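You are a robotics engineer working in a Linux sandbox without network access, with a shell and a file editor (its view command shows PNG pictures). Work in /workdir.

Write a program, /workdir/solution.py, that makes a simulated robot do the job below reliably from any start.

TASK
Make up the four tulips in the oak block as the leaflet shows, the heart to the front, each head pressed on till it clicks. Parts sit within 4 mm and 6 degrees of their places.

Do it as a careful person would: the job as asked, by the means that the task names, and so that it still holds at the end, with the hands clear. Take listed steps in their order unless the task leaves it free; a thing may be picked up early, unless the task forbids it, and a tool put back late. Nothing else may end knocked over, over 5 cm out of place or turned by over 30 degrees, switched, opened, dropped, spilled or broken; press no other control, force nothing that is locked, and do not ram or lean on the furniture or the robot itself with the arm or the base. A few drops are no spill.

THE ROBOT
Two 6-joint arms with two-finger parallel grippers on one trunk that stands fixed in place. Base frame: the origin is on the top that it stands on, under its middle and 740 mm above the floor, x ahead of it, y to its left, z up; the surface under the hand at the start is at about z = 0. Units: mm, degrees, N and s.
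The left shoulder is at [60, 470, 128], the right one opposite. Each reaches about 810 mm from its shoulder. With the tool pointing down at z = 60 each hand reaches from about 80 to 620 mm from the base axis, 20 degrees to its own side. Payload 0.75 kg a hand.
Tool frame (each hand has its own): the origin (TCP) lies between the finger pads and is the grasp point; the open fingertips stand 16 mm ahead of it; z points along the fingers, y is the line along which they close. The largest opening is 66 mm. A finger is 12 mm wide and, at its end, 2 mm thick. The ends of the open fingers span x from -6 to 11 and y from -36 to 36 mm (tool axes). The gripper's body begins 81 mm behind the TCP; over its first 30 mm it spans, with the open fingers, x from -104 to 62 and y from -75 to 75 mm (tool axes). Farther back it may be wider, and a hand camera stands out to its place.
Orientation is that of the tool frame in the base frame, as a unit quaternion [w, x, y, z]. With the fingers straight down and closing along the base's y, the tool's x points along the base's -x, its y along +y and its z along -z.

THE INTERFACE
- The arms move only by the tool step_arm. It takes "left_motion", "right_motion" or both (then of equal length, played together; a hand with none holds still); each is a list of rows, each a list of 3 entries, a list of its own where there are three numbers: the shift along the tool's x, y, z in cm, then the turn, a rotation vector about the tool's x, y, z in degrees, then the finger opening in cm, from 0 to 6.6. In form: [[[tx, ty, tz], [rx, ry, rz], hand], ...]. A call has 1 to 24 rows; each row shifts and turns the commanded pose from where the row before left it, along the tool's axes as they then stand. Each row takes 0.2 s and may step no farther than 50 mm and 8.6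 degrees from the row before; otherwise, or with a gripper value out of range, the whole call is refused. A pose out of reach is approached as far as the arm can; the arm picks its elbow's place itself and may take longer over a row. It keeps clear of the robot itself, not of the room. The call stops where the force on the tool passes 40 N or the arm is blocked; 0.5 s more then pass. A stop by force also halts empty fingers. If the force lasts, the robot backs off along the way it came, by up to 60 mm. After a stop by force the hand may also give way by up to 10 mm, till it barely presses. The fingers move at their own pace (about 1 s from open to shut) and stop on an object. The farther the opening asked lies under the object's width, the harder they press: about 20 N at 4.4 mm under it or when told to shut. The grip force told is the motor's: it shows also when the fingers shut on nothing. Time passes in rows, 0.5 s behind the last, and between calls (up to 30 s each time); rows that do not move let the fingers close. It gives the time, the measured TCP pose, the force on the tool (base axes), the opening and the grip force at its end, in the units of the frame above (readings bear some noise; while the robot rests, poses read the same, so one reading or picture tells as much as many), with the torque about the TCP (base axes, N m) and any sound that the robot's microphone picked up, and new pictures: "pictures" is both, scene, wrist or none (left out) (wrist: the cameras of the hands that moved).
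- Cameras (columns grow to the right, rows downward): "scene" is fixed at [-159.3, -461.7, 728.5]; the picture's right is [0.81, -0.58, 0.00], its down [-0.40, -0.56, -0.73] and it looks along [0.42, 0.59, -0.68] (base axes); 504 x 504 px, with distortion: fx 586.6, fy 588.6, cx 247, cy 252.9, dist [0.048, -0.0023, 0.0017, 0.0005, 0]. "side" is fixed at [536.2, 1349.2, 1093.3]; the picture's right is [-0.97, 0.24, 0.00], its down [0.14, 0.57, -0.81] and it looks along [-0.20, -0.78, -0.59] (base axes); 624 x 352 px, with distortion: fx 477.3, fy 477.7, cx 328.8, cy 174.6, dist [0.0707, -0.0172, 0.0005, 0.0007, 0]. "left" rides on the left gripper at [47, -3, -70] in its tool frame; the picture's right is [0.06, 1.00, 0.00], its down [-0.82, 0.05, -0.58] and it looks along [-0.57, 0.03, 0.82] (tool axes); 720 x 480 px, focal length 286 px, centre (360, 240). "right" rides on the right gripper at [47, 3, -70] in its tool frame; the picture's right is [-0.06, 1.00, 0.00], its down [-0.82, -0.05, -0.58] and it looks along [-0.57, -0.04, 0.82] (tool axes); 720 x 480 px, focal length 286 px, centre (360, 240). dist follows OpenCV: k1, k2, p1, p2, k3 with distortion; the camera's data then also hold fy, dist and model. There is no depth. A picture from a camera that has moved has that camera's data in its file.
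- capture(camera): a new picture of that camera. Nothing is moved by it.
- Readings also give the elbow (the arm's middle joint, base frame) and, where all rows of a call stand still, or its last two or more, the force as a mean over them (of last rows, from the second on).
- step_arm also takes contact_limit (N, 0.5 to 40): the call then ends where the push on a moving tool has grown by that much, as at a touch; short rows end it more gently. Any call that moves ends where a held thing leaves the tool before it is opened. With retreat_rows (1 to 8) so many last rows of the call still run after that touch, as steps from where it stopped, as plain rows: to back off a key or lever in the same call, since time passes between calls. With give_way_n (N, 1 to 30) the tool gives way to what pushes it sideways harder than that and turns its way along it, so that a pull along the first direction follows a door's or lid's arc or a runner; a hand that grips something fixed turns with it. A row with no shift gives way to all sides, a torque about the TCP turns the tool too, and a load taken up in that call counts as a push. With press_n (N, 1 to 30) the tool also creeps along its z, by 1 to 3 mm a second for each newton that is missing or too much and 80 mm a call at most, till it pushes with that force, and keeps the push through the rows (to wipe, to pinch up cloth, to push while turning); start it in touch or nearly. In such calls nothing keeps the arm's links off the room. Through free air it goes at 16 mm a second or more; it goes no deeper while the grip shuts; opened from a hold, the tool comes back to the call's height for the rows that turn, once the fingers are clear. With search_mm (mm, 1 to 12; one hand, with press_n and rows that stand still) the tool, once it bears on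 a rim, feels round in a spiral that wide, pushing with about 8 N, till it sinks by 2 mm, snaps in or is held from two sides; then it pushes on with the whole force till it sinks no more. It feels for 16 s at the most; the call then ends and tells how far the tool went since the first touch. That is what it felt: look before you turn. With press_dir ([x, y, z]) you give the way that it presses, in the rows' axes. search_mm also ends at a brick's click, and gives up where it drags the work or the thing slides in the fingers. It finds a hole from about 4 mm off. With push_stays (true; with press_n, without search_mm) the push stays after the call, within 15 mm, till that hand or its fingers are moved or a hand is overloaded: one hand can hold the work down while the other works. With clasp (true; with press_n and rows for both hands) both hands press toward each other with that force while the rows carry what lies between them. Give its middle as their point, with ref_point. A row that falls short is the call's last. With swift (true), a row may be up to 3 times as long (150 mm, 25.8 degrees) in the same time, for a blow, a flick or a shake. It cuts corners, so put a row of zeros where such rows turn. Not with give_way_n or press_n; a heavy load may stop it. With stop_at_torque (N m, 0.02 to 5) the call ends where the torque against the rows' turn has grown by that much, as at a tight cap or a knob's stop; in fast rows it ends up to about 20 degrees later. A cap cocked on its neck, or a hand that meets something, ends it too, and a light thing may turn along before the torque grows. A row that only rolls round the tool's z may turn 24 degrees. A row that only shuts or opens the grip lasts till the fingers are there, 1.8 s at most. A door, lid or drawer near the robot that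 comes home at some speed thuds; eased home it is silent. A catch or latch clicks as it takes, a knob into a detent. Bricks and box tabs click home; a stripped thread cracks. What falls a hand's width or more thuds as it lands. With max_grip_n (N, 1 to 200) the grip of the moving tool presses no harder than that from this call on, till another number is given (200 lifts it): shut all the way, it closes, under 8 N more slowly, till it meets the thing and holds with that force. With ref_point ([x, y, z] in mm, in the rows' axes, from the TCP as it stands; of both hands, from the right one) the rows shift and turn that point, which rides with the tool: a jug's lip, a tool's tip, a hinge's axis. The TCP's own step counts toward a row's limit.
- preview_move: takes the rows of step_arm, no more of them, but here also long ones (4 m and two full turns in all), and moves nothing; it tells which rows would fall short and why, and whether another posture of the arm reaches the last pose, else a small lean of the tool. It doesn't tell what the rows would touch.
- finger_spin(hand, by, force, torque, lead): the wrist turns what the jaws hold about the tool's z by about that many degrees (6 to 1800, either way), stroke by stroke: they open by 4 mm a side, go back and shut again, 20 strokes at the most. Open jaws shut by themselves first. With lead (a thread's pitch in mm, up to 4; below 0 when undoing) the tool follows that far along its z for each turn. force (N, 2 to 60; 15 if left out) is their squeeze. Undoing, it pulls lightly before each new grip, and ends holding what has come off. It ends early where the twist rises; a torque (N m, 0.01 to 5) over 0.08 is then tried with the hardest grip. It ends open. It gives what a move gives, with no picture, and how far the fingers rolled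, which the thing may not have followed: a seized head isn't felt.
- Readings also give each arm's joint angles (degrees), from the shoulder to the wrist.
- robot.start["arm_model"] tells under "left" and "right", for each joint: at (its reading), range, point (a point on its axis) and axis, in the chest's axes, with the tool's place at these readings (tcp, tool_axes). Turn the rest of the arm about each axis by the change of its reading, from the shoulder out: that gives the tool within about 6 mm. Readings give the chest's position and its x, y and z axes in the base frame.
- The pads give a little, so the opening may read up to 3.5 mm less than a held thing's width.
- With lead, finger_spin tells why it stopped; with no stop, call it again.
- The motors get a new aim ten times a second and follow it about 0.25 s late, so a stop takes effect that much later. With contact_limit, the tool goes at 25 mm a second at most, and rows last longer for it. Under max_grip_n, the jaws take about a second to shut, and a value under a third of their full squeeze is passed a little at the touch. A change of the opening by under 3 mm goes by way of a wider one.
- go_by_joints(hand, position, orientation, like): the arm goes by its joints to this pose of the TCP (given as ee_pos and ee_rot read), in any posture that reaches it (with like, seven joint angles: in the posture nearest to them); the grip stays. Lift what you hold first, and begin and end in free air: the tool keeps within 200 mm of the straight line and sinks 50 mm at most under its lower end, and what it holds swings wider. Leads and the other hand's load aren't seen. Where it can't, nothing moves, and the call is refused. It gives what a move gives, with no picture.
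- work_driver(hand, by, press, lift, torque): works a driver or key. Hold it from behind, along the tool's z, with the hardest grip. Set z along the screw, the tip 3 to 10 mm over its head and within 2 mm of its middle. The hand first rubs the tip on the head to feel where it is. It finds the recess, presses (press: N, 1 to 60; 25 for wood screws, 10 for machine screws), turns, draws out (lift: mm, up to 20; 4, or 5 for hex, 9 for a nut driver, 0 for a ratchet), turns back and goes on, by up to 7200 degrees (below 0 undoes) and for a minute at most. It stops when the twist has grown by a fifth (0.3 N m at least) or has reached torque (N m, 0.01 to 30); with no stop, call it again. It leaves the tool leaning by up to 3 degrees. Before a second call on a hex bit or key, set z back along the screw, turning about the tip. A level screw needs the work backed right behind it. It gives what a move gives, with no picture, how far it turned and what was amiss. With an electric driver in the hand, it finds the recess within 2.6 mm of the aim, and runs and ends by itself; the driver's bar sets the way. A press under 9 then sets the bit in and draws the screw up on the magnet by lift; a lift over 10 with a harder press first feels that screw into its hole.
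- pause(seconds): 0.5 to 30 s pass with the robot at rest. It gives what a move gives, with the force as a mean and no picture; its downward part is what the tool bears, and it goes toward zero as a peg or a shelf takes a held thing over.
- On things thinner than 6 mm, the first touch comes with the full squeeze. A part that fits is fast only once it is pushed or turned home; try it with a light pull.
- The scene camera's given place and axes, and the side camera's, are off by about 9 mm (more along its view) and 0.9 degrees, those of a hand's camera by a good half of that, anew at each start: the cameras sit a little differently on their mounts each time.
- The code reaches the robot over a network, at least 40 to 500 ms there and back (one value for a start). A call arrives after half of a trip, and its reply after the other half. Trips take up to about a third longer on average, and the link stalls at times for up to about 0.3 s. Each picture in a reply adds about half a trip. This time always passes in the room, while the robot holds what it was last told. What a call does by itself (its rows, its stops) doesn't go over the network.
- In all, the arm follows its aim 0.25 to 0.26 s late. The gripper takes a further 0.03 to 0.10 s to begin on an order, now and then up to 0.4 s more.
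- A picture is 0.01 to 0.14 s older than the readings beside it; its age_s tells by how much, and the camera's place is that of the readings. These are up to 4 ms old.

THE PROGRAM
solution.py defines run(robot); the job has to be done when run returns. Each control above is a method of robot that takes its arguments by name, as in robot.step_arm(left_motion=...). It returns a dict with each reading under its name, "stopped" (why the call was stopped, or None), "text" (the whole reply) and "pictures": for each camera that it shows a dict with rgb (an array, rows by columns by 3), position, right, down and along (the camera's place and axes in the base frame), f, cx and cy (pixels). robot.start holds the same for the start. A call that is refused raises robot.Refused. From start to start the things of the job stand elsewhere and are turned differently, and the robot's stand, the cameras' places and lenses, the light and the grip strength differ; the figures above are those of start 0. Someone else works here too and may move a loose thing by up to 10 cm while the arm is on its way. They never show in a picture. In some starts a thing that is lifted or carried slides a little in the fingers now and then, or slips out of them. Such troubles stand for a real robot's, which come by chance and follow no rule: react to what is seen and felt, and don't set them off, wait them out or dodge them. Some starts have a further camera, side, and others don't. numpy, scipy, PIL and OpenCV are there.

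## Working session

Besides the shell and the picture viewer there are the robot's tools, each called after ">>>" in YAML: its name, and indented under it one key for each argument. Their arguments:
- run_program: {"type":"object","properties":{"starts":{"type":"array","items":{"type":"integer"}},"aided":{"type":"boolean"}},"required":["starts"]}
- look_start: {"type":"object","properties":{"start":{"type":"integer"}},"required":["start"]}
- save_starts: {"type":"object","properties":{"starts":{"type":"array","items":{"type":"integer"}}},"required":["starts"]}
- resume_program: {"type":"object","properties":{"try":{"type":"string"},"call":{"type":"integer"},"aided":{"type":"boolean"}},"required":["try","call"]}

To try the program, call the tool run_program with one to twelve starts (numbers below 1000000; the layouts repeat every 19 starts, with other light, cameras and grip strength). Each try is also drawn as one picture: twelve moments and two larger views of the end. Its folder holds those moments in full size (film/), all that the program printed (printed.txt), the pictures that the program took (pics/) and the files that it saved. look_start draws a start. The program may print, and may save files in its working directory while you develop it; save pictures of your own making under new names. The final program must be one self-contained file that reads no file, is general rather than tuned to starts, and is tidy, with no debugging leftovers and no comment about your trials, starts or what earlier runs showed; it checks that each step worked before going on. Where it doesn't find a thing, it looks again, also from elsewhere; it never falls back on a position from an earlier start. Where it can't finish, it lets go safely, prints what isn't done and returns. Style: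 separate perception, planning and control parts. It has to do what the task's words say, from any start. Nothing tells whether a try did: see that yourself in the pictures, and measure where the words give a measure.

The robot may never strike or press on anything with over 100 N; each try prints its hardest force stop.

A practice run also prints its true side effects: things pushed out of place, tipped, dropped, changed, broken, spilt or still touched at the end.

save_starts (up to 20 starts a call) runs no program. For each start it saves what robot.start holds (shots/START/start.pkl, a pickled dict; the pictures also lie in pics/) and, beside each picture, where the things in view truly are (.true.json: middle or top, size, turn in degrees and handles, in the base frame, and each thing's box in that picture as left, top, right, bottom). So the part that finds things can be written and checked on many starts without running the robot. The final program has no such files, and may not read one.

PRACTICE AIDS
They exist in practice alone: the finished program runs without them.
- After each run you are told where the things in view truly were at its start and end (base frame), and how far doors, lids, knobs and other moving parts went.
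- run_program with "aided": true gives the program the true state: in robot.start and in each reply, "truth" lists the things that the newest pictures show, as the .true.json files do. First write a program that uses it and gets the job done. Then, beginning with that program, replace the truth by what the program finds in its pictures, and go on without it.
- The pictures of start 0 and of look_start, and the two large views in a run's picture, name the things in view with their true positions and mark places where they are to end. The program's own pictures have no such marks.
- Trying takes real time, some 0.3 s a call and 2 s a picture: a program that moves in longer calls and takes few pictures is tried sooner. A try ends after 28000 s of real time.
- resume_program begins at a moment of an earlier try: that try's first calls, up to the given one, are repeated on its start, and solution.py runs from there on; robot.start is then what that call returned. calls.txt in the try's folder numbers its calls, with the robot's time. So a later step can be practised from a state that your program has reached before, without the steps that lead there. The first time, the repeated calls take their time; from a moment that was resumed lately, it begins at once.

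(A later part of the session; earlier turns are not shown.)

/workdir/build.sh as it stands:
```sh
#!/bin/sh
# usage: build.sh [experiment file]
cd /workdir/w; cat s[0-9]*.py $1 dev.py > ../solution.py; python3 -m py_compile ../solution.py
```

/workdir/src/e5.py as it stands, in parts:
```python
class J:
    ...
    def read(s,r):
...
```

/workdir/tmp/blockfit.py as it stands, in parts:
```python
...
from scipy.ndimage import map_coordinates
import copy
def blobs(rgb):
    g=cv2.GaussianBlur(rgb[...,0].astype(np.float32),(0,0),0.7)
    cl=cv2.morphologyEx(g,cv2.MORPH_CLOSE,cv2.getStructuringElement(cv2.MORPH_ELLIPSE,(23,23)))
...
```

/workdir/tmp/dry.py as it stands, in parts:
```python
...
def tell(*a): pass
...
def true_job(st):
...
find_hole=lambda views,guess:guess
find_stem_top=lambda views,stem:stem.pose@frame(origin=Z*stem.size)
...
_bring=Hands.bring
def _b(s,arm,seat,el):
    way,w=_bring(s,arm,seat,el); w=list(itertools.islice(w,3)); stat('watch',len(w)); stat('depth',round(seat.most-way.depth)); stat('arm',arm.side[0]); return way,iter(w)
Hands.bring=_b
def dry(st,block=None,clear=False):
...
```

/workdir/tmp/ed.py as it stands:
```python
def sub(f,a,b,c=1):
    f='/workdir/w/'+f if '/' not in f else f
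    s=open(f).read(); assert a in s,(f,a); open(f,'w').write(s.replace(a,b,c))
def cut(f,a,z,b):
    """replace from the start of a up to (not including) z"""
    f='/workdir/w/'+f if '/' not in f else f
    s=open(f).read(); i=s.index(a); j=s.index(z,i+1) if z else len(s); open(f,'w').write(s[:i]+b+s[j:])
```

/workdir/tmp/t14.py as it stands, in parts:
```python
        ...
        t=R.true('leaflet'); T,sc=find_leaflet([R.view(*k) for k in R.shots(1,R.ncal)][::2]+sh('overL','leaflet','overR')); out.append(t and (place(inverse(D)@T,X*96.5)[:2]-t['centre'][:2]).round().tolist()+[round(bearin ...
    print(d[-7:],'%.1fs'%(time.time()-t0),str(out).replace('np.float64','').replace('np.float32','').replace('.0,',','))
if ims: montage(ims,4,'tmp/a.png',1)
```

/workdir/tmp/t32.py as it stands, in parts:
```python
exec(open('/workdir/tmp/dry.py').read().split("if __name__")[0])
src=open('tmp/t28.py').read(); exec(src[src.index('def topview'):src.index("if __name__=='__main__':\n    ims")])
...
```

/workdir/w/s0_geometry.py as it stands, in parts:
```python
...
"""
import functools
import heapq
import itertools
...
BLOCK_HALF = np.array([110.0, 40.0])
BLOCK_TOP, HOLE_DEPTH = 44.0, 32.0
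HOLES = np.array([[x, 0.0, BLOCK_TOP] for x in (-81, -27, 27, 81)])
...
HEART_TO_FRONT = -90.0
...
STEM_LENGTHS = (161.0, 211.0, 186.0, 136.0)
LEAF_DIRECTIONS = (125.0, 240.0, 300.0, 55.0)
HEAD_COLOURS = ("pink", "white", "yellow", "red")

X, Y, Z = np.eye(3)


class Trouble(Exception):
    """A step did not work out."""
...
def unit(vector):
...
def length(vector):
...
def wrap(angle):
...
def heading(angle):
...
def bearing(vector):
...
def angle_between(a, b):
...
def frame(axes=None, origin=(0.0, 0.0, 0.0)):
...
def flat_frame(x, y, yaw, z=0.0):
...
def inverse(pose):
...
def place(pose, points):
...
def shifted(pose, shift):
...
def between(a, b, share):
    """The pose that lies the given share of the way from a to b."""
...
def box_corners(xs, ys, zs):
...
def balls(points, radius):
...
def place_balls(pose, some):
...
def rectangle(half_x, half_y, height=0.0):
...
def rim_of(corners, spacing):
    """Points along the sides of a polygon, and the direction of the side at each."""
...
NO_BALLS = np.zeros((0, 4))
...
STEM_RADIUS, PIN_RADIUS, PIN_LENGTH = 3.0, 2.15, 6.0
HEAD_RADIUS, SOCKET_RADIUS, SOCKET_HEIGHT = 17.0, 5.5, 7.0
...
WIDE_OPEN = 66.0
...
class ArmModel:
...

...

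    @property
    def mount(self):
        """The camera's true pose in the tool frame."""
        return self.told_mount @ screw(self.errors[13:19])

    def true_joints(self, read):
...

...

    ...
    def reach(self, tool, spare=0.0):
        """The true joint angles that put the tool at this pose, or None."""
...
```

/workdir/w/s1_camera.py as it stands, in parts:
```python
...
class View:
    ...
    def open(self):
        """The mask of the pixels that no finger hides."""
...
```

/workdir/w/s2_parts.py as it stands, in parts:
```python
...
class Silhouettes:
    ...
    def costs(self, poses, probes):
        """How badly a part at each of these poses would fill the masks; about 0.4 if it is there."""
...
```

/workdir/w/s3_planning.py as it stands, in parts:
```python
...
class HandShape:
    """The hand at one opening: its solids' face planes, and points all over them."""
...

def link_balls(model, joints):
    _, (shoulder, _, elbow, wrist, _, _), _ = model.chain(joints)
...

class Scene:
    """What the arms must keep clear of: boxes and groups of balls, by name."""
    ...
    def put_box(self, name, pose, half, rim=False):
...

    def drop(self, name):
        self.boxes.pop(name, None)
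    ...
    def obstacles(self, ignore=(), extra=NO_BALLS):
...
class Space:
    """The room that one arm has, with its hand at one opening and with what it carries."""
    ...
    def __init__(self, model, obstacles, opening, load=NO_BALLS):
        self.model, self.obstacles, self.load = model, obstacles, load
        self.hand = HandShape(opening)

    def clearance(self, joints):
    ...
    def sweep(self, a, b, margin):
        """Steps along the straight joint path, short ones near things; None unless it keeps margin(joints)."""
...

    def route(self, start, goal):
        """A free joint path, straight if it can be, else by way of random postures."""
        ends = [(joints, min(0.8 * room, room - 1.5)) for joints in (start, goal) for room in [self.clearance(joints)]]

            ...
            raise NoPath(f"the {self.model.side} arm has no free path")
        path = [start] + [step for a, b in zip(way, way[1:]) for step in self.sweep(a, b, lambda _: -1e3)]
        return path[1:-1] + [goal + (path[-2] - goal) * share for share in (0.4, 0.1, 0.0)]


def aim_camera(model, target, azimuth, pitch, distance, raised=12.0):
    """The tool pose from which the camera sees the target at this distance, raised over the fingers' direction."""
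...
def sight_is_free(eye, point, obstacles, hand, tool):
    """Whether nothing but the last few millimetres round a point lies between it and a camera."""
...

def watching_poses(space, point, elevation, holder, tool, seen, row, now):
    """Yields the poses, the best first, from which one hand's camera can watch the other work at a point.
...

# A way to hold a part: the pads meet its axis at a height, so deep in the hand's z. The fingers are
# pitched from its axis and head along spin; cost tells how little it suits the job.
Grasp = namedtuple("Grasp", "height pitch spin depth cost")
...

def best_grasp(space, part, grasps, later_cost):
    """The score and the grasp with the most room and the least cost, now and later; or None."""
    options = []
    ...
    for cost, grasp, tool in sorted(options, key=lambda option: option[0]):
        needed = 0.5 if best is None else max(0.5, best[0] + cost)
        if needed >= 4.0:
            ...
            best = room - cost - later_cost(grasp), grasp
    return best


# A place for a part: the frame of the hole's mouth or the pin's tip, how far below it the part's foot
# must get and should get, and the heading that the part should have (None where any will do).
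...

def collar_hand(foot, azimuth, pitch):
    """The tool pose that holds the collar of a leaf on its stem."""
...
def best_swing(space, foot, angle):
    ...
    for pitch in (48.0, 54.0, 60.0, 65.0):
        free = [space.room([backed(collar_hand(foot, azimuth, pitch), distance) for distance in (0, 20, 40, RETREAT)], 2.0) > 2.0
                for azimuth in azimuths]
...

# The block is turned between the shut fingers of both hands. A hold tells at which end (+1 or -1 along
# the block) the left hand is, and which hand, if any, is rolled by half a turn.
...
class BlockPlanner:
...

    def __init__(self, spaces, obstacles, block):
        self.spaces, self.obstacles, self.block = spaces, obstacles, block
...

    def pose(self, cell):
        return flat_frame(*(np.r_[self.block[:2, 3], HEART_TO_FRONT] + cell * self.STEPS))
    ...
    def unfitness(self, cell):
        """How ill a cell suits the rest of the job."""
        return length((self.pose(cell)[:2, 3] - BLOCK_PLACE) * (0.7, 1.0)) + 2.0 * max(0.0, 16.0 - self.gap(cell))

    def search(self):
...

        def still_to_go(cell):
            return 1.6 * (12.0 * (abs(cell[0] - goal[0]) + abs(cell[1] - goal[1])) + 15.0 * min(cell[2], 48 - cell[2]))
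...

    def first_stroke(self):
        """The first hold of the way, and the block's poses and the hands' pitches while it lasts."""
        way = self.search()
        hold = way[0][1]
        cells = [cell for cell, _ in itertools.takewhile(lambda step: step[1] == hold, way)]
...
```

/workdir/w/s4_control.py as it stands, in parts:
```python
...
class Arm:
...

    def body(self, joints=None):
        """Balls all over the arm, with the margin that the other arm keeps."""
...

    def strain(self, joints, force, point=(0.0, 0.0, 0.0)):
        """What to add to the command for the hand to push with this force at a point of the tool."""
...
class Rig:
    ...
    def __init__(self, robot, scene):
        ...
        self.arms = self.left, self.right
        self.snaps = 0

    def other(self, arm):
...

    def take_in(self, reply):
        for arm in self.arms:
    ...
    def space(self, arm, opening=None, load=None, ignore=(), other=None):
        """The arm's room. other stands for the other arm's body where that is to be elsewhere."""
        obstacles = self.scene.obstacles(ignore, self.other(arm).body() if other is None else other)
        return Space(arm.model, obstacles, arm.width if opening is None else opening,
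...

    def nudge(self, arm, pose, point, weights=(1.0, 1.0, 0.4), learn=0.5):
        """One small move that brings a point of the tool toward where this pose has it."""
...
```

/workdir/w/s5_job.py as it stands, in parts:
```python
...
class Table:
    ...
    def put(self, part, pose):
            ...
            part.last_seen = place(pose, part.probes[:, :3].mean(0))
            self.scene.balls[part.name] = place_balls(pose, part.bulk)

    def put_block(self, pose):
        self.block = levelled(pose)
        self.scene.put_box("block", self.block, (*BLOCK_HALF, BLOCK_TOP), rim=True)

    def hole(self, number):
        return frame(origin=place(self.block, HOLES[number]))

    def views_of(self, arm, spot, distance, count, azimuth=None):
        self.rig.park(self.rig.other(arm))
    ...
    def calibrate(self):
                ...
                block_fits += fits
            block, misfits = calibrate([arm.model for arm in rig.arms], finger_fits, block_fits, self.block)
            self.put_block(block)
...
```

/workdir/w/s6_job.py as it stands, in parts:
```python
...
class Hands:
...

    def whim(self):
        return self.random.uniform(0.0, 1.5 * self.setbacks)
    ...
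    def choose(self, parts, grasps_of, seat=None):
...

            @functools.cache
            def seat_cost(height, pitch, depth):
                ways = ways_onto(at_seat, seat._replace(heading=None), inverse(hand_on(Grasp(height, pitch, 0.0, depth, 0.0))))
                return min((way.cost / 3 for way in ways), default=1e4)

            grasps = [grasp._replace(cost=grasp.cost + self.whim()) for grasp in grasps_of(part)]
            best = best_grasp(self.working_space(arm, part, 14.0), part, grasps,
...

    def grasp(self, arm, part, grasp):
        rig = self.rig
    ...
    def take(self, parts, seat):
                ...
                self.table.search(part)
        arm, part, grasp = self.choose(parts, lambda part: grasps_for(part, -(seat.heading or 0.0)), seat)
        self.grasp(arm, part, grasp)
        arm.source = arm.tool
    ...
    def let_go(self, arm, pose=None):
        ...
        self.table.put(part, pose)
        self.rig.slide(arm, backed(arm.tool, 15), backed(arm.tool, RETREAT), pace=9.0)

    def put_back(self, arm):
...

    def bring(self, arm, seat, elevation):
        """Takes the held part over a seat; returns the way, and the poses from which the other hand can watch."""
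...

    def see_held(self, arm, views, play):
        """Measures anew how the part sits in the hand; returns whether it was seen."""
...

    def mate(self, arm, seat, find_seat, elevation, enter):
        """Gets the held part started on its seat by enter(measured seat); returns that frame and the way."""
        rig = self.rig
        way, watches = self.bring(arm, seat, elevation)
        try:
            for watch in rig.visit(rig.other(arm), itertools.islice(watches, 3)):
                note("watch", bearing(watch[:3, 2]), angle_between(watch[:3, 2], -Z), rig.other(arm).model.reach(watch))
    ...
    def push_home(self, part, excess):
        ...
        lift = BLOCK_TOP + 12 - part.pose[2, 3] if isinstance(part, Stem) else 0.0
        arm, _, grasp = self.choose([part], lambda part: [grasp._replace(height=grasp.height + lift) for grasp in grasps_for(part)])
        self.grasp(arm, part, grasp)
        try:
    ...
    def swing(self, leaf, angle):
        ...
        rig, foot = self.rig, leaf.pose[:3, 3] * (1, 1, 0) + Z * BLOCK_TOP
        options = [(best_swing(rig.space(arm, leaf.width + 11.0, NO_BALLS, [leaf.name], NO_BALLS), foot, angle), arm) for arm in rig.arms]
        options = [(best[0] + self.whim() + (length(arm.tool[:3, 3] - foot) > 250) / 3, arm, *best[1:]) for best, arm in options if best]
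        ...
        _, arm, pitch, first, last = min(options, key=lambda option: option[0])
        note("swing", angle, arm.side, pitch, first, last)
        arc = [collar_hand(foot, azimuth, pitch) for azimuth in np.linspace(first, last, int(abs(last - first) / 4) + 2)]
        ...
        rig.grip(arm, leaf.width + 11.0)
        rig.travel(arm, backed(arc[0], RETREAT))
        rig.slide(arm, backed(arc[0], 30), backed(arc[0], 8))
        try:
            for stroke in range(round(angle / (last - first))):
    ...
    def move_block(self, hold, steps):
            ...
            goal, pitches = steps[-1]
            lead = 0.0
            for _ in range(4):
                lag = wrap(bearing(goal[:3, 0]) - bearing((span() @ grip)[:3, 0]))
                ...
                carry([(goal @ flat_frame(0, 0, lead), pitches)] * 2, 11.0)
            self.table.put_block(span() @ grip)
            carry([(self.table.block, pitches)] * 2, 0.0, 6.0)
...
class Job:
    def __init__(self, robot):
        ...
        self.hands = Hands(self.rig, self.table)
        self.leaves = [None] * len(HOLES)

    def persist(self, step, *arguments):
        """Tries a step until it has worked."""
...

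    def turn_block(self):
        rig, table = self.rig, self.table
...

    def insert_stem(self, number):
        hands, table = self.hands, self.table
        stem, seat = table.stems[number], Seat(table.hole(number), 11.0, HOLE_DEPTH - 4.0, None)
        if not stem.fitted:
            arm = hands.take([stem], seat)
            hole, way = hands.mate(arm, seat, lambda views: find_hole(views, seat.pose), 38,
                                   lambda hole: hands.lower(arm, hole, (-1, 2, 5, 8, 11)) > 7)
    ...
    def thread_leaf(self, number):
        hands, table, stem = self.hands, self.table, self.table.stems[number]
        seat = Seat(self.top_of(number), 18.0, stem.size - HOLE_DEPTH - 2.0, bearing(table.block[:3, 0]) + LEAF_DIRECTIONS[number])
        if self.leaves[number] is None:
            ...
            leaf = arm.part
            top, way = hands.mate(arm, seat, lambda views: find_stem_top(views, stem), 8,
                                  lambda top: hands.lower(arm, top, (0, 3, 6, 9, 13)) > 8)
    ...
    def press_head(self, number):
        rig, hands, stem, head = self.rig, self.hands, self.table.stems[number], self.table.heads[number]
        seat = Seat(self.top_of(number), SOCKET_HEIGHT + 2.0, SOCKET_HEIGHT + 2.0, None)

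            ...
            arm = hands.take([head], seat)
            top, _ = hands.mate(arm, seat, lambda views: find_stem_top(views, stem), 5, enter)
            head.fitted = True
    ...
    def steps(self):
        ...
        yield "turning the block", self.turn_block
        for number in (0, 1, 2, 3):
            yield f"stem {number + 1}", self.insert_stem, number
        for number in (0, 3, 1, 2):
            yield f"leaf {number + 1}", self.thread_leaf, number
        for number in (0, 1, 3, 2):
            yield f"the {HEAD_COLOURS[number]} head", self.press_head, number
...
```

View /workdir/tmp/a.png

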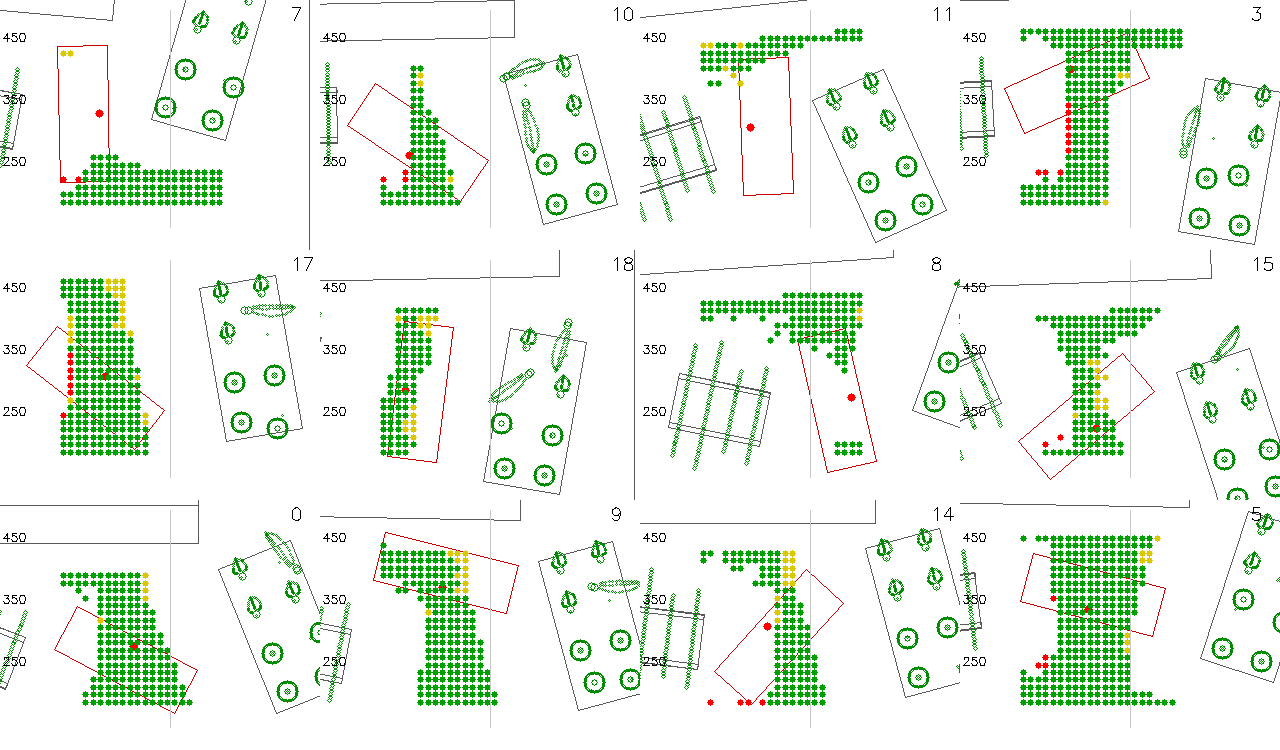

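```bash
cd /workdir; python3 - <<'E'
exec(open('/workdir/tmp/ed.py').read())
cut('s3_planning.py','        needed = 0.5 if best is None','    return best\n','''        needed = -1.0 if best is None else max(-1.0, best[0] + cost)
        if needed >= 4.0:
            break
        poses = [backed(tool, distance) for distance in (0, 8, 16, 26, 38, 50)] + [shifted(tool, Z * z) for z in (22, 45)]
        room = min(4.0, space.room(poses, needed))
        if room > needed:
            score = room - 2.0 * max(0.0, 1.0 - room) - cost - later_cost(grasp)
            best = (score, grasp) if score > (best[0] if best else -1e3) else best
''')
E
(python3 tmp/dry.py 7 10 11 3 > tmp/d1.txt 2>&1 &  python3 tmp/dry.py 17 18 8 15 > tmp/d2.txt 2>&1; wait); cat tmp/d1.txt tmp/d2.txt | uniq -c | cut -c5-220
```

```text
  6     SETBACK thread_leaf (1,) there is no room to turn the leaf 4
  1 7 FAILED leaf 2: there is no room to turn the leaf 4 [236.  31.] cpu 148 rows 5597 watch:3333333 depth:17,8,17,17,109,0,124 arm:llllrrr Stem:4444 Leaf:5555555555
  6     SETBACK thread_leaf (0,) there is no room to grasp the leaf 1
  1 10 FAILED leaf 1: there is no room to grasp the leaf 1 [310.  92.] cpu 54 rows 2043 watch:1333 depth:17,8,17,0 arm:llll Stem:4444
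  1     SETBACK insert_stem (0,) the 161 mm stem would not go on
  6     SETBACK insert_stem (3,) there is no room to grasp the 136 mm stem
  1 11 FAILED stem 4: there is no room to grasp the 136 mm stem [432.  59.] cpu 26 rows 1525 watch:0223 depth:17,17,8,17 arm:llll Stem:444
  1 3 ok [370.  38.] cpu 134 rows 8660 watch:323333333333 depth:17,8,17,0,0,0,0,0,0,0,0,0 arm:llllrrrrrrrr Stem:4444 Leaf:666666666666 Head:4434
  6     SETBACK thread_leaf (1,) there is no room to grasp the leaf 1
  1 17 FAILED leaf 2: there is no room to grasp the leaf 1 [317.  60.] cpu 90 rows 3991 watch:333333 depth:17,8,17,0,0,0 arm:llllrr Stem:4444 Leaf:3366
  1     SETBACK insert_stem (0,) the 161 mm stem would not go on
  1 18 ok [359. 112.] cpu 153 rows 8234 watch:0122313132233 depth:17,17,8,17,0,0,42,88,0,0,0,0,0 arm:llllllrlrllrr Stem:4444 Leaf:446644664456 Head:3444
  1 8 ok [381.   5.] cpu 98 rows 8297 watch:133333333333 depth:17,8,17,0,0,0,0,0,0,0,0,0 arm:llllrrrrrrrr Stem:4444 Leaf:666666665666 Head:4444
  1 15 ok [380.  22.] cpu 114 rows 8136 watch:323333333333 depth:17,8,17,0,0,0,0,0,0,0,0,0 arm:llllrrrrrrrr Stem:4444 Leaf:666666665666 Head:4444
```

```bash
cd /workdir; python3 - <<'E'
exec(open('/workdir/tmp/ed.py').read())
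sub('s0_geometry.py','import functools\n','import copy\nimport functools\n')
sub('s0_geometry.py','''HEAD_COLOURS = ("pink", "white", "yellow", "red")
''','''HEAD_COLOURS = ("pink", "white", "yellow", "red")
# The holes in the order in which they get their stems, leaves and heads.
STEM_ORDER, LEAF_ORDER, HEAD_ORDER = (0, 1, 2, 3), (0, 3, 1, 2), (0, 1, 3, 2)
''')
sub('s3_planning.py','''def link_balls(''','''@functools.cache
def hand_shape(opening):
    return HandShape(opening)


def link_balls(''')
sub('s3_planning.py','''class Scene:''','''def arm_balls(model, joints, opening, load=NO_BALLS):
    """Balls all over an arm, with the margin that the other arm keeps."""
    hand = place_balls(model.tool(joints), np.vstack([hand_shape(round(opening)).balls, load]))
    return np.vstack([link_balls(model, joints), hand]) + (0, 0, 0, 10.0)


class Scene:''')
sub('s3_planning.py','self.hand = HandShape(opening)','self.hand = hand_shape(round(opening))')
sub('s3_planning.py','''    def drop(self, name):''','''    def put_block(self, pose):
        self.put_box("block", pose, (*BLOCK_HALF, BLOCK_TOP), rim=True)

    def put_part(self, part, pose):
        self.balls[part.name] = place_balls(pose, part.bulk)

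    def drop(self, name):''')
sub('s3_planning.py','''    def route(self, start, goal):
        """A free joint path, straight if it can be, else by way of random postures."""
        ends =''','''    def escape(self, joints):
        """A joint path by which the hand gains room, in small steps, until it has enough or can get no more."""
        path, steps = [joints], 7.0 * unit(np.delete(box_corners(*[(-1, 0, 1)] * 3), 13, 0))
        while (room := self.clearance(path[-1])) < 20.0:
            tool = self.model.tool(path[-1])
            near = [self.model.reach(shifted(tool, step), self.model.SPARE) for step in steps]
            best = max((other for other in near if other is not None and np.abs(other - path[-1]).max() < 8),
                       key=self.clearance, default=path[-1])
            if self.clearance(best) < room + 1.5:
                break
            path.append(best)
        return path

    def route(self, start, goal):
        """A free joint path that ends in ever shorter steps."""
        first, last = self.escape(start), self.escape(goal)
        path = first + self.link(first[-1], last[-1]) + last[-2::-1]
        return path[1:-1] + [goal + (path[-2] - goal) * share for share in (0.4, 0.1, 0.0)]

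    def link(self, start, goal):
        """Free steps from one posture to another, straight if they can be, else by way of random postures."""
        ends =''')
sub('s3_planning.py','''        path = [start] + [step for a, b in zip(way, way[1:]) for step in self.sweep(a, b, lambda _: -1e3)]
        return path[1:-1] + [goal + (path[-2] - goal) * share for share in (0.4, 0.1, 0.0)]
''','''        return [step for a, b in zip(way, way[1:]) for step in self.sweep(a, b, lambda _: -1e3)]

    def retreat(self, tool):
        """How far the hand can be drawn straight back."""
        return max(itertools.takewhile(lambda distance: self.room([backed(tool, distance)]) > 1.0, (36.0, 48.0, 60.0)),
                   default=RETREAT)
''')
cut('s3_planning.py','def watching_poses(','# A way to hold a part','''def watching_poses(space, seat, holder, tool, opening, seen, row):
    """Yields the poses, the best first, from which one hand's camera can watch the other work at a seat.

    The view should cross that of the holder's own camera, whose hand is at this tool pose. No things
    in seen may hide the seat, and the view must not run along the row of stems.
    """
    point = seat.pose[:3, 3]
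    own = bearing(point - (tool @ holder.mount)[:3, 3])
    options = []
    for azimuth, steeper, distance, raised in itertools.product(range(-180, 180, 8), (-8, 0, 10, 20), (150, 180, 215, 255), (12, 28)):
        crossing = abs(wrap(azimuth - own))
        if 35 < crossing < 145 and abs(heading(azimuth) @ row) < 0.955:
            pose = aim_camera(space.model, point, azimuth, 90 - seat.elevation - steeper - raised, distance, raised)
            joints = space.model.reach(pose)
            if joints is not None:
                cost = abs(crossing - 98) / 25 + abs(steeper - 2) / 10 + distance / 40 + max(0.0, abs(joints[3]) - 90) / 30
                options.append((cost, pose, joints))
    hand, eyes = hand_shape(round(opening)), []
    for _, pose, joints in sorted(options, key=lambda option: option[0]):
        eye = (pose @ space.model.mount)[:3, 3]
        if (all(angle_between(eye - point, other - point) > 12 for other in eyes)
                and sight_is_free(eye, point, seen, hand, tool) and space.clearance(joints) > 12):
            eyes.append(eye)
            yield pose


''')
cut('s3_planning.py','# A place for a part:','def collar_hand','''# A place for a part: the frame of the hole's mouth or the pin's tip, how far below it the part's foot must
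# get and should get, the heading that the part should have (or None), and from how high up to watch it.
Seat = namedtuple("Seat", "pose least most heading elevation")
# A way onto a seat: the tool's pose with the part's foot at the seat, and how much deeper it has room to go.
Way = namedtuple("Way", "cost tool depth")
HOVER, RETREAT = 14.0, 24.0


def seat_for(part, block, number):
    """The seat of a stem, a leaf or a head at one hole of the block."""
    hole, rise = frame(origin=place(block, HOLES[number])), STEM_LENGTHS[number] - HOLE_DEPTH
    if isinstance(part, Stem):
        return Seat(hole, 11.0, HOLE_DEPTH - 4.0, None, 38.0)
    if isinstance(part, Leaf):
        return Seat(shifted(hole, Z * rise), 18.0, rise - 2.0, bearing(block[:3, 0]) + LEAF_DIRECTIONS[number], 8.0)
    return Seat(shifted(hole, Z * rise), SOCKET_HEIGHT + 2.0, SOCKET_HEIGHT + 2.0, None, 5.0)


def final_pose(part, seat):
    depth = HOLE_DEPTH if isinstance(part, Stem) else PIN_LENGTH if isinstance(part, Head) else seat.pose[2, 3] - BLOCK_TOP
    return seat.pose @ flat_frame(0.0, 0.0, seat.heading or 0.0, -depth)


def ways_onto(space, seat, held, spacing=6):
    """Yields the ways in which the hand can put what it holds on a seat, let go and draw back."""

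    def room(tool, depth, distances=(0.0, RETREAT)):
        return space.room([backed(shifted(tool, -Z * depth), distance) for distance in distances], 1.0)

    for spin in range(-180, 180, spacing):
        tool = flat_frame(*seat.pose[:2, 3], spin, seat.pose[2, 3]) @ inverse(held)
        above = space.room([shifted(tool, Z * gap) for gap in (0.0, HOVER, 2 * HOVER)], 1.0)
        if above > 1.0 and room(tool, seat.least) > 1.0:
            depths = np.linspace(seat.least, seat.most, int((seat.most - seat.least) / (1.5 * spacing)) + 2)[1:]
            depth = max(itertools.takewhile(lambda depth: room(tool, depth) > 1.5, depths), default=seat.least)
            joints = space.model.reach(tool)
            cost = (min((seat.most - depth) / 8, 6.0) + 6.0 - min(above, room(tool, (seat.least + depth) / 2), 6.0)
                    + (room(tool, depth, (40.0, 60.0)) < 1.0) * 2.0
                    + max(0.0, abs(joints[3]) - 80) / 30 + max(0.0, 40 - joints[2]) / 10 + max(0.0, 32 - joints[4]) / 8)
            yield Way(cost + (0.0 if seat.heading is None else abs(wrap(spin - seat.heading)) / 50), tool, depth)


''')
sub('s3_planning.py','''for distance in (0, 20, 40, RETREAT)], 2.0) > 2.0''','''for distance in (0.0, RETREAT)], 2.0) > 2.0''')
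sub('s3_planning.py','''# The block is turned between''','''class Planner:
    """Plans how parts get to their seats, with the other arm out of the way. whim() is added to the costs."""

    def __init__(self, models, scene, block, whim=lambda: 0.0):
        self.models, self.scene, self.block, self.whim = models, scene, block, whim

    def space(self, model, opening, ignore=(), extra=NO_BALLS):
        return Space(model, self.scene.obstacles(ignore, extra), opening)

    def pick(self, parts, seat=None, lift=0.0):
        """The best arm, part and grasp, of those with which a part can be put on the seat; lift raises the grasps."""
        options = []
        for model, part in itertools.product(self.models, parts):
            at_seat = self.space(model, part.width + 10.0, [part.name])

            @functools.cache
            def seat_cost(height, pitch, depth):
                held = inverse(hand_on(Grasp(height, pitch, 0.0, depth, 0.0)))
                return min((way.cost / 3 for way in ways_onto(at_seat, seat._replace(heading=None), held, 12)), default=1e4)

            grasps = [grasp._replace(height=grasp.height + lift, cost=grasp.cost + self.whim())
                      for grasp in grasps_for(part, -(seat and seat.heading or 0.0))]
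            far = length(model.shoulder - part.last_seen) / 150
            best = best_grasp(self.space(model, part.width + 14.0), part, grasps, max((option[0] + far for option in options), default=-1e3),
                              lambda grasp: seat_cost(grasp.height, grasp.pitch, grasp.depth) if seat else 0.0)
            if best:
                options.append((best[0] - far, model, part, best[1]))
        if not options:
            raise Trouble(f"there is no room to grasp the {parts[0].name}")
        note("grasp", [(option[0], option[1].side, option[2].name, list(option[3])) for option in options[-1:]])
        return options[-1][1:]

    def fitting(self, model, part, held, seat):
        """The best way onto a seat that the other hand can watch, and some poses to watch it from."""
        watcher, seen = next(other for other in self.models if other is not model), self.scene.obstacles(["block"])
        for way in sorted(ways_onto(self.space(model, part.width + 10.0), seat, held), key=lambda way: way.cost + self.whim())[:12]:
            high, low = shifted(way.tool, Z * 2 * HOVER), shifted(way.tool, -Z * way.depth)
            swept = [arm_balls(model, model.reach(pose, model.SPARE), part.width + 10.0, place_balls(held, part.bulk))
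                     for pose in (high, way.tool, between(way.tool, low, 0.5), low)]
            watches = watching_poses(self.space(watcher, WIDE_OPEN, extra=np.vstack(swept)), seat, model,
                                     shifted(way.tool, Z * HOVER / 2), part.width, seen, self.block[:3, 0])
            watches = list(itertools.islice(watches, 3))
            if watches:
                return way, watches
        raise Trouble(f"there is no room to fit the {part.name}")

    def swings(self, leaf, foot, angle):
        """For each arm that can turn a threaded leaf: the cost, the arm, the pitch and the two azimuths."""
        options = [(best_swing(self.space(model, leaf.width + 11.0, [leaf.name]), foot, angle), model) for model in self.models]
        if not any(best for best, _ in options):
            raise Trouble(f"there is no room to turn the {leaf.name}")
        return [(best[0] + self.whim(), model, *best[1:]) for best, model in options if best]


def rehearse(models, scene, block, stems, leaves, heads):
    """For how many of the parts there would be a plan, with the block at this pose."""
    planner, done = Planner(models, copy.deepcopy(scene), block), []
    planner.scene.put_block(block)
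    for number, parts in [(k, [stems[k]]) for k in STEM_ORDER] + [(k, leaves) for k in LEAF_ORDER] + [(k, [heads[k]]) for k in HEAD_ORDER]:
        parts = [part for part in parts if part.pose is not None and part not in done]
        try:
            if parts:
                seat = seat_for(parts[0], block, number)
                model, part, grasp = planner.pick(parts, seat)
                planner.scene.drop(part.name)
                planner.fitting(model, part, inverse(hand_on(grasp)), seat)
                planner.scene.put_part(part, final_pose(part, seat))
                if isinstance(part, Leaf):
                    planner.swings(part, final_pose(part, seat)[:3, 3], 10.0)
        except Trouble as trouble:
            note("rehearsal", block[:2, 3], len(done), str(trouble))
            break
        done.append(part if parts else None)
    return len(done)


# The block is turned between''')
sub('s3_planning.py','''def best_grasp(space, part, grasps, later_cost):
    """The score and the grasp with the most room and the least cost, now and later; or None."""''','''def best_grasp(space, part, grasps, to_beat, later_cost):
    """The score and the grasp with the most room and the least cost, now and later; None unless it beats a score."""''')
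sub('s3_planning.py','needed = -1.0 if best is None else max(-1.0, best[0] + cost)','needed = max(-1.0, to_beat + cost)')
sub('s3_planning.py','''            best = (score, grasp) if score > (best[0] if best else -1e3) else best
''','''            if score > to_beat:
                to_beat, best = score, (score, grasp)
''')
cut('s4_control.py','    def body(self','    def strain','''    @property
    def body(self):
        return arm_balls(self.model, self.joints, self.width, self.load)

''')
sub('s4_control.py','self.other(arm).body() if','self.other(arm).body if')
sub('s4_control.py','''    def take_in(''','''    def arm_of(self, model):
        return self.left if model is self.left.model else self.right

    def take_in(''')
sub('s4_control.py','''        self.snaps = 0
''','''        self.models = self.left.model, self.right.model
        self.snaps = 0
''')
sub('s4_control.py','''    def nudge(''','''    def draw_back(self, arm, ignore):
        """Draws an open hand straight back from a part, as far as there is room."""
        distance = self.space(arm, ignore=[ignore.name]).retreat(arm.tool)
        self.slide(arm, backed(arm.tool, 12.0), backed(arm.tool, distance), pace=9.0)

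    def nudge(''')
sub('s5_job.py','self.scene.balls[part.name] = place_balls(pose, part.bulk)','self.scene.put_part(part, pose)')
sub('s5_job.py','self.scene.put_box("block", self.block, (*BLOCK_HALF, BLOCK_TOP), rim=True)','self.scene.put_block(self.block)')
sub('s5_job.py','calibrate([arm.model for arm in rig.arms], finger_fits','calibrate(rig.models, finger_fits')
cut('s5_job.py','    def hole(self','    def views_of','')
cut('s6_job.py','    def whim(self)','    def grasp(self','''    @property
    def planner(self):
        return Planner(self.rig.models, self.rig.scene, self.table.block, lambda: self.random.uniform(0.0, 1.5 * self.setbacks))

''')
sub('s6_job.py','''        arm, part, grasp = self.choose(parts, lambda part: grasps_for(part, -(seat.heading or 0.0)), seat)
''','''        model, part, grasp = self.planner.pick(parts, seat)
        arm = self.rig.arm_of(model)
''')
sub('s6_job.py','''        self.rig.slide(arm, backed(arm.tool, 15), backed(arm.tool, RETREAT), pace=9.0)
''','''        self.rig.draw_back(arm, part)
''')
cut('s6_job.py','    def bring(self','    def see_held','''    def bring(self, arm, seat):
        """Takes the held part over a seat; returns the way, and the poses from which the other hand can watch."""
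        rig = self.rig
        try:
            way, watches = self.planner.fitting(arm.model, arm.part, arm.held, seat)
        except Trouble:
            self.put_back(arm)
            raise
        note("way", way.cost, bearing(way.tool[:3, 2]), way.depth, arm.model.reach(way.tool))
        rig.park(rig.other(arm))
        rig.grip(rig.other(arm), WIDE_OPEN)
        rig.travel(arm, shifted(way.tool, Z * 2 * HOVER))
        return way, watches

''')
sub('s6_job.py','def mate(self, arm, seat, find_seat, elevation, enter):','def mate(self, arm, seat, find_seat, enter):')
sub('s6_job.py','self.bring(arm, seat, elevation)','self.bring(arm, seat)')
sub('s6_job.py','itertools.islice(watches, 3)):','watches):')
sub('s6_job.py','''        arm, _, grasp = self.choose([part], lambda part: [grasp._replace(height=grasp.height + lift) for grasp in grasps_for(part)])
''','''        model, _, grasp = self.planner.pick([part], lift=lift)
        arm = self.rig.arm_of(model)
''')
cut('s6_job.py','        options = [(best_swing(','        note("swing"','''        _, model, pitch, first, last = min(self.planner.swings(leaf, foot, angle),
                                           key=lambda swing: swing[0] + length(rig.arm_of(swing[1]).tool[:3, 3] - foot) / 900)
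        arm = rig.arm_of(model)
''')
sub('s6_job.py','''        rig.travel(arm, backed(arc[0], RETREAT))
        rig.slide(arm, backed(arc[0], 30), backed(arc[0], 8))
''','''        rig.travel(arm, backed(arc[0], rig.space(arm, ignore=[leaf.name]).retreat(arc[0])))
        rig.slide(arm, backed(arc[0], 20), backed(arc[0], 8))
''')
sub('s6_job.py','''            rig.slide(arm, backed(arm.tool, 15), backed(arm.tool, RETREAT), pace=9.0)
''','''            rig.draw_back(arm, leaf)
''')
sub('s6_job.py','''        stem, seat = table.stems[number], Seat(table.hole(number), 11.0, HOLE_DEPTH - 4.0, None)
''','''        stem = table.stems[number]
        seat = seat_for(stem, table.block, number)
''')
sub('s6_job.py','find_hole(views, seat.pose), 38,','find_hole(views, seat.pose),')
sub('s6_job.py','''Seat(self.top_of(number), 18.0, stem.size - HOLE_DEPTH - 2.0, bearing(table.block[:3, 0]) + LEAF_DIRECTIONS[number])''','''seat_for(table.leaves[0], table.block, number)._replace(pose=self.top_of(number))''')
sub('s6_job.py','find_stem_top(views, stem), 8,','find_stem_top(views, stem),')
sub('s6_job.py','Seat(self.top_of(number), SOCKET_HEIGHT + 2.0, SOCKET_HEIGHT + 2.0, None)','seat_for(head, self.table.block, number)._replace(pose=self.top_of(number))')
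sub('s6_job.py','find_stem_top(views, stem), 5, enter','find_stem_top(views, stem), enter')
sub('s6_job.py','for number in (0, 1, 2, 3):\n            yield f"stem','for number in STEM_ORDER:\n            yield f"stem')
sub('s6_job.py','for number in (0, 3, 1, 2):','for number in LEAF_ORDER:')
sub('s6_job.py','for number in (0, 1, 3, 2):','for number in HEAD_ORDER:')
sub('/workdir/tmp/dry.py','''def _b(s,arm,seat,el):
    way,w=_bring(s,arm,seat,el);''','''def _b(s,arm,seat):
    way,w=_bring(s,arm,seat);''')
E
cat > tmp/t34.py <<'E'
exec(open('/workdir/tmp/dry.py').read().split("if __name__")[0])
def note(*a):
    global WHY
    if a[0]=='rehearsal': WHY=a[3][17:]
for a in sys.argv[1:]:
    st,x,y=map(int,a.split(',')); job=true_job(st); T=job.table; t0=time.process_time(); WHY=''
    print(a,rehearse(job.rig.models,T.scene,flat_frame(x,y,-90),T.stems,T.leaves,T.heads),WHY,'%.0fs'%(time.process_time()-t0),flush=True)
E
python3 -m cProfile -s cumtime tmp/t34.py 2,350,5 | head -30 | cut -c1-150
```

```text
2,350,5 12  40s
         18931109 function calls (18876043 primitive calls) in 40.400 seconds

   Ordered by: cumulative time

   ncalls  tottime  percall  cumtime  percall filename:lineno(function)
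    404/1    0.008    0.000   40.421   40.421 {built-in method builtins.exec}
        1    0.000    0.000   40.421   40.421 t34.py:1(<module>)
        1    0.002    0.002   39.711   39.711 s3_planning.py:457(rehearse)
    22563    0.133    0.000   31.903    0.001 s3_planning.py:117(room)
       12    0.045    0.004   31.538    2.628 s3_planning.py:412(pick)
       36    0.226    0.006   31.209    0.867 s3_planning.py:319(best_grasp)
    30810    0.390    0.000   28.603    0.001 s3_planning.py:109(clearance)
     1201    0.079    0.000   16.276    0.014 s3_planning.py:364(ways_onto)
114093/74288    0.037    0.000   12.688    0.000 {built-in method builtins.min}
      220    0.002    0.000   12.678    0.058 s3_planning.py:427(<lambda>)
      124    0.001    0.000   12.676    0.102 s3_planning.py:418(seat_cost)
      975    0.002    0.000   12.664    0.013 s3_planning.py:421(<genexpr>)
     6572    0.038    0.000   11.772    0.002 s3_planning.py:367(room)
    62417    1.846    0.000    7.501    0.000 s3_planning.py:84(from_boxes)
   765839    6.929    0.000    6.929    0.000 {method 'reduce' of 'numpy.ufunc' objects}
   874964    1.092    0.000    6.523    0.000 s0_geometry.py:75(turn)
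    31607    1.644    0.000    6.429    0.000 s3_planning.py:23(distances)
    30858    0.326    0.000    6.380    0.000 s3_planning.py:33(link_balls)
       12    0.003    0.000    6.148    0.512 s3_planning.py:435(fitting)
   149425    2.437    0.000    5.661    0.000 s0_geometry.py:335(reach)
    32194    0.014    0.000    5.536    0.000 {built-in method builtins.max}
     3247    0.004    0.000    5.521    0.002 s3_planning.py:375(<lambda>)
   874976    5.236    0.000    5.236    0.000 {Rodrigues}
    61718    1.754    0.000    5.173    0.000 s0_geometry.py:293(chain)
```

```bash
cd /workdir; (python3 tmp/t34.py 7,250,90 7,238,60 7,238,30 7,238,0 7,238,-30 7,214,0 10,310,92 10,290,70 10,270,60 10,250,45 10,230,35 10,350,90 10,390,90 > tmp/d1.txt 2>&1 &  python3 tmp/t34.py 11,432,59 11,444,20 11,456,-40 11,420,100 11,408,125 11,380,135 17,317,60 17,300,50 17,250,40 17,350,80 17,400,90 18,359,112 18,300,120 18,250,130 18,390,100 > tmp/d2.txt 2>&1; wait); cat tmp/d1.txt tmp/d2.txt
```

```text
7,250,90 4 to grasp the leaf 1 14s
7,238,60 12  38s
7,238,30 7 to turn the leaf 2 34s
7,238,0 3 to grasp the 136 mm stem 15s
7,238,-30 3 to grasp the 136 mm stem 14s
7,214,0 3 to grasp the 136 mm stem 10s
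10,310,92 4 to grasp the leaf 1 13s
10,290,70 12  38s
10,270,60 12  39s
10,250,45 12  41s
10,230,35 12  38s
10,350,90 12  32s
10,390,90 7 to grasp the leaf 3 22s
11,432,59 3 to grasp the 136 mm stem 7s
11,444,20 2 to grasp the 186 mm stem 7s
11,456,-40 2 to grasp the 186 mm stem 9s
11,420,100 6 to grasp the leaf 2 30s
11,408,125 6 to grasp the leaf 2 31s
11,380,135 6 to grasp the leaf 2 31s
17,317,60 6 to grasp the leaf 1 26s
17,300,50 12  41s
17,250,40 12  40s
17,350,80 6 to grasp the leaf 1 25s
17,400,90 4 to grasp the leaf 1 13s
18,359,112 12  40s
18,300,120 12  37s
18,250,130 12  43s
18,390,100 12  35s
```

```bash
cd /workdir; sed -i 's/^STEM_ORDER, LEAF_ORDER, HEAD_ORDER = (0, 1, 2, 3), (0, 3, 1, 2)/STEM_ORDER, LEAF_ORDER, HEAD_ORDER = (0, 1, 2, 3), (0, 1, 3, 2)/' w/s0_geometry.py; (V=1 python3 tmp/t34.py 11,420,100 11,408,125 11,380,135 11,432,83 > tmp/d1.txt 2>&1 &  python3 tmp/t34.py  17,317,60 17,350,80 11,408,100 11,396,112 > tmp/d2.txt 2>&1; wait); cat tmp/d1.txt tmp/d2.txt; sed -i 's/^    global WHY/    global WHY\n    if V and a[0]=="grasp": print(a[1])/' tmp/t34.py; V=1 python3 tmp/t34.py 11,420,100 | sed 's/np.float64//g; s/\(\.[0-9]\)[0-9]*/\1/g'; python3 -c "
import pickle;L=pickle.load(open('tmp/lay3.pkl','rb'));print([(t['name'][:5],t['centre'],t['yaw']) for t in L[11] if 'tulip' in t['name']])"
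```

```text
11,420,100 12  47s
11,408,125 12  46s
11,380,135 12  47s
11,432,83 12  46s
17,317,60 12  38s
17,350,80 12  36s
11,408,100 12  47s
11,396,112 12  46s
[((-5.6), 'left', '161 mm stem', [20.0, 61, 20, 13, 3.0])]
[((1.0), 'left', '211 mm stem', [34.0, 56, 20, 8, 0.0])]
[((-0.2), 'left', '186 mm stem', [24.0, 56, 20, 11, 1.4])]
[((-0.8), 'left', '136 mm stem', [38.0, 56, 20, 13, 1.3])]
[((-7.3), 'left', 'leaf 1', [11.0, 20, -10, 12, 4.1])]
[((-5.7), 'left', 'leaf 3', [11.0, 51, -20, 12, 2.8])]
[((-4.6), 'right', 'leaf 4', [11.0, 30, 0, 9, 2.7])]
[((-5.2), 'right', 'leaf 2', [11.0, 38, -180, 9, 2.1])]
[((-1.8), 'left', 'pink head', [29.0, 25, -70, 2, 1.4])]
[((0.0), 'left', 'white head', [29.0, 42, -150, 2, 0.0])]
[((1.4), 'right', 'red head', [29.0, 42, -180, 2, 0.0])]
[((1.5), 'right', 'yellow head', [29.0, 42, -180, 2, 0.0])]
11,420,100 12  45s
[('tulip', [294.0, -64.0, 51.0], -67.0), ('tulip', [321.0, -125.0, 51.0], -67.0), ('tulip', [355.0, -38.0, 51.0], -67.0), ('tulip', [381.0, -98.0, 51.0], -67.0), ('pink ', [187.0, -182.0, 39.0], 114.0), ('white', [221.0, -95.0, 39.0], 114.0), ('yello', [161.0, -122.0, 39.0], 114.0), ('red t', [248.0, -156.0, 39.0], 114.0)]
```

```bash
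cd /workdir; python3 - <<'E'
exec(open('/workdir/tmp/ed.py').read())
cut('s3_planning.py','def rehearse(','    planner, done','''def rehearse(models, scene, block, stems, leaves, heads):
    """For how many of the parts there would be no plan, with the block at this pose."""
''')
sub('s3_planning.py','''    return len(done)
''','''    return 3 * len(HOLES) - len(done)
''')
cut('s3_planning.py','    def __init__(self, spaces, obstacles, block):','    def pose(self, cell)','''    def __init__(self, spaces, obstacles, block, verdicts):
        """verdicts are pairs of a place for the block and the number of parts that could not be fitted there."""
        self.spaces, self.obstacles, self.block, self.verdicts = spaces, obstacles, block, verdicts
        rim = np.vstack([rectangle(*BLOCK_HALF), rim_of(rectangle(*BLOCK_HALF), 10.0)[0]])
        self.rim = balls(np.vstack([rim + Z * 5, rim + Z * 30]), 0.0)
        self.first = 0, 0, round(wrap(bearing(block[:3, 0]) - HEART_TO_FRONT) / self.STEPS[2]) % 48
        self.gap, self.pitches = functools.cache(self.gap), functools.cache(self.pitches)
        self.least = min(6.0, self.gap(self.first) - 1.0)

''')
cut('s3_planning.py','        return length((self.pose(cell)[:2, 3] - BLOCK_PLACE)','        def still_to_go','''        spot = self.pose(cell)[:2, 3]
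        shunned = sum(max(0.0, 1.0 - length(spot - other) / 28.0) * (90.0 + 10.0 * missing) for other, missing in self.verdicts if missing)
        return length((spot - BLOCK_PLACE) * (0.7, 1.0)) + 2.0 * max(0.0, 16.0 - self.gap(cell)) + shunned

    def search(self):
        """The cells and holds from the block's pose to the best place that it can be brought to."""
        x, y = np.rint((BLOCK_PLACE - self.block[:2, 3]) / self.STEPS[:2]).astype(int)
        places = sorted(((x + i, y + j, 0) for i in range(-12, 10) for j in range(-6, 14)), key=self.unfitness)
        goal = next((cell for cell in places if self.gap(cell) > self.least and any(self.pitches(cell, hold) for hold in self.HOLDS)), places[0])

''')
cut('s3_planning.py','    def first_stroke','        hold = way[0][1]','''    def first_stroke(self, way):
        """The first hold of a way, and the block's poses and the hands' pitches while it lasts."""
''')
cut('s6_job.py','    def turn_block(self):','    def insert_stem','''    def missing_at(self, block, within):
        """How many parts could not be fitted with the block at this pose; near places share a verdict."""
        table = self.table
        if all(length(spot - block[:2, 3]) > within for spot, _ in self.verdicts):
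            self.verdicts.append((block[:2, 3], rehearse(self.rig.models, table.scene, block, table.stems, table.leaves, table.heads)))
        return min(self.verdicts, key=lambda verdict: length(verdict[0] - block[:2, 3]))[1]

    def turn_block(self):
        """Brings the block, heart to the front, to a place where all the parts can be fitted."""
        rig, table, bearable = self.rig, self.table, 0
        for stroke in range(8):
            rig.park(rig.left)
            rig.grip(rig.right, WIDE_OPEN)
            table.seek_block(rig.right)
            askew = abs(wrap(bearing(table.block[:3, 0]) - HEART_TO_FRONT))
            note("block", table.block, askew)
            tell("oak block")
            if askew < 2.0 + 0.2 * stroke and (stroke > 5 or self.missing_at(table.block, 2.0) <= bearable):
                return
            spaces = [rig.space(arm, 0.0, ignore=["block"], other=NO_BALLS) for arm in rig.arms]
            planner, ways = BlockPlanner(spaces, rig.scene.obstacles(["block", "table"]), table.block, self.verdicts), []
            while len(ways) < 8 and all(missing > bearable for missing, _ in ways):
                way = planner.search()
                ways.append((self.missing_at(planner.pose(way[-1][0]), 8.0), way))
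            bearable, way = min(ways, key=lambda pair: pair[0])
            note("stroke", bearable, len(way), planner.pose(way[-1][0]))
            self.hands.move_block(*planner.first_stroke(way))
        raise Trouble("the block could not be turned")

''')
sub('s6_job.py','''        self.leaves = [None] * len(HOLES)
''','''        self.leaves = [None] * len(HOLES)
        self.verdicts = []
''')
cut('s6_job.py','            lead = 0.0\n','            self.table.put_block(span','''            lead = np.zeros(3)
            for _ in range(4):
                behind = inverse(span() @ grip) @ goal
                lag = np.r_[behind[:2, 3], bearing(behind[:3, 0])]
                note("lag", lag, span() @ grip, rig.left.force, rig.right.force)
                if length(lag * (0.3, 0.3, 1.0)) < 1.0:
                    break
                lead = np.clip(lead + 0.7 * lag, -8.0, 8.0)
                carry([(goal @ flat_frame(*lead), pitches)] * 2, 11.0)
''')
E
./build.sh; cat > tmp/all.sh <<'E'
cd /workdir
for s in "$@"; do nice -n 19 python3 tmp/dry.py $s; done > tmp/all.txt 2>&1
E
timeout 570 python3 tmp/dry.py 11 > tmp/d1.txt 2>&1 & timeout 570 python3 tmp/dry.py 7 2>&1 | uniq -c; wait; cat tmp/d1.txt | uniq -c
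```

```text
      1 7 ok [188.  55.] cpu 336 rows 8415 watch:223333333333 depth:17,8,17,0,109,97,0,54,0,0,0,0 arm:llllrrrrrlrr Stem:4444 Leaf:556666665666 Head:4444
      1 11 ok [420.  83.] cpu 149 rows 7485 watch:322332333333 depth:17,8,17,17,25,0,0,63,0,0,0,0 arm:llllllrrrlrr Stem:4444 Leaf:446666664546 Head:3444
```

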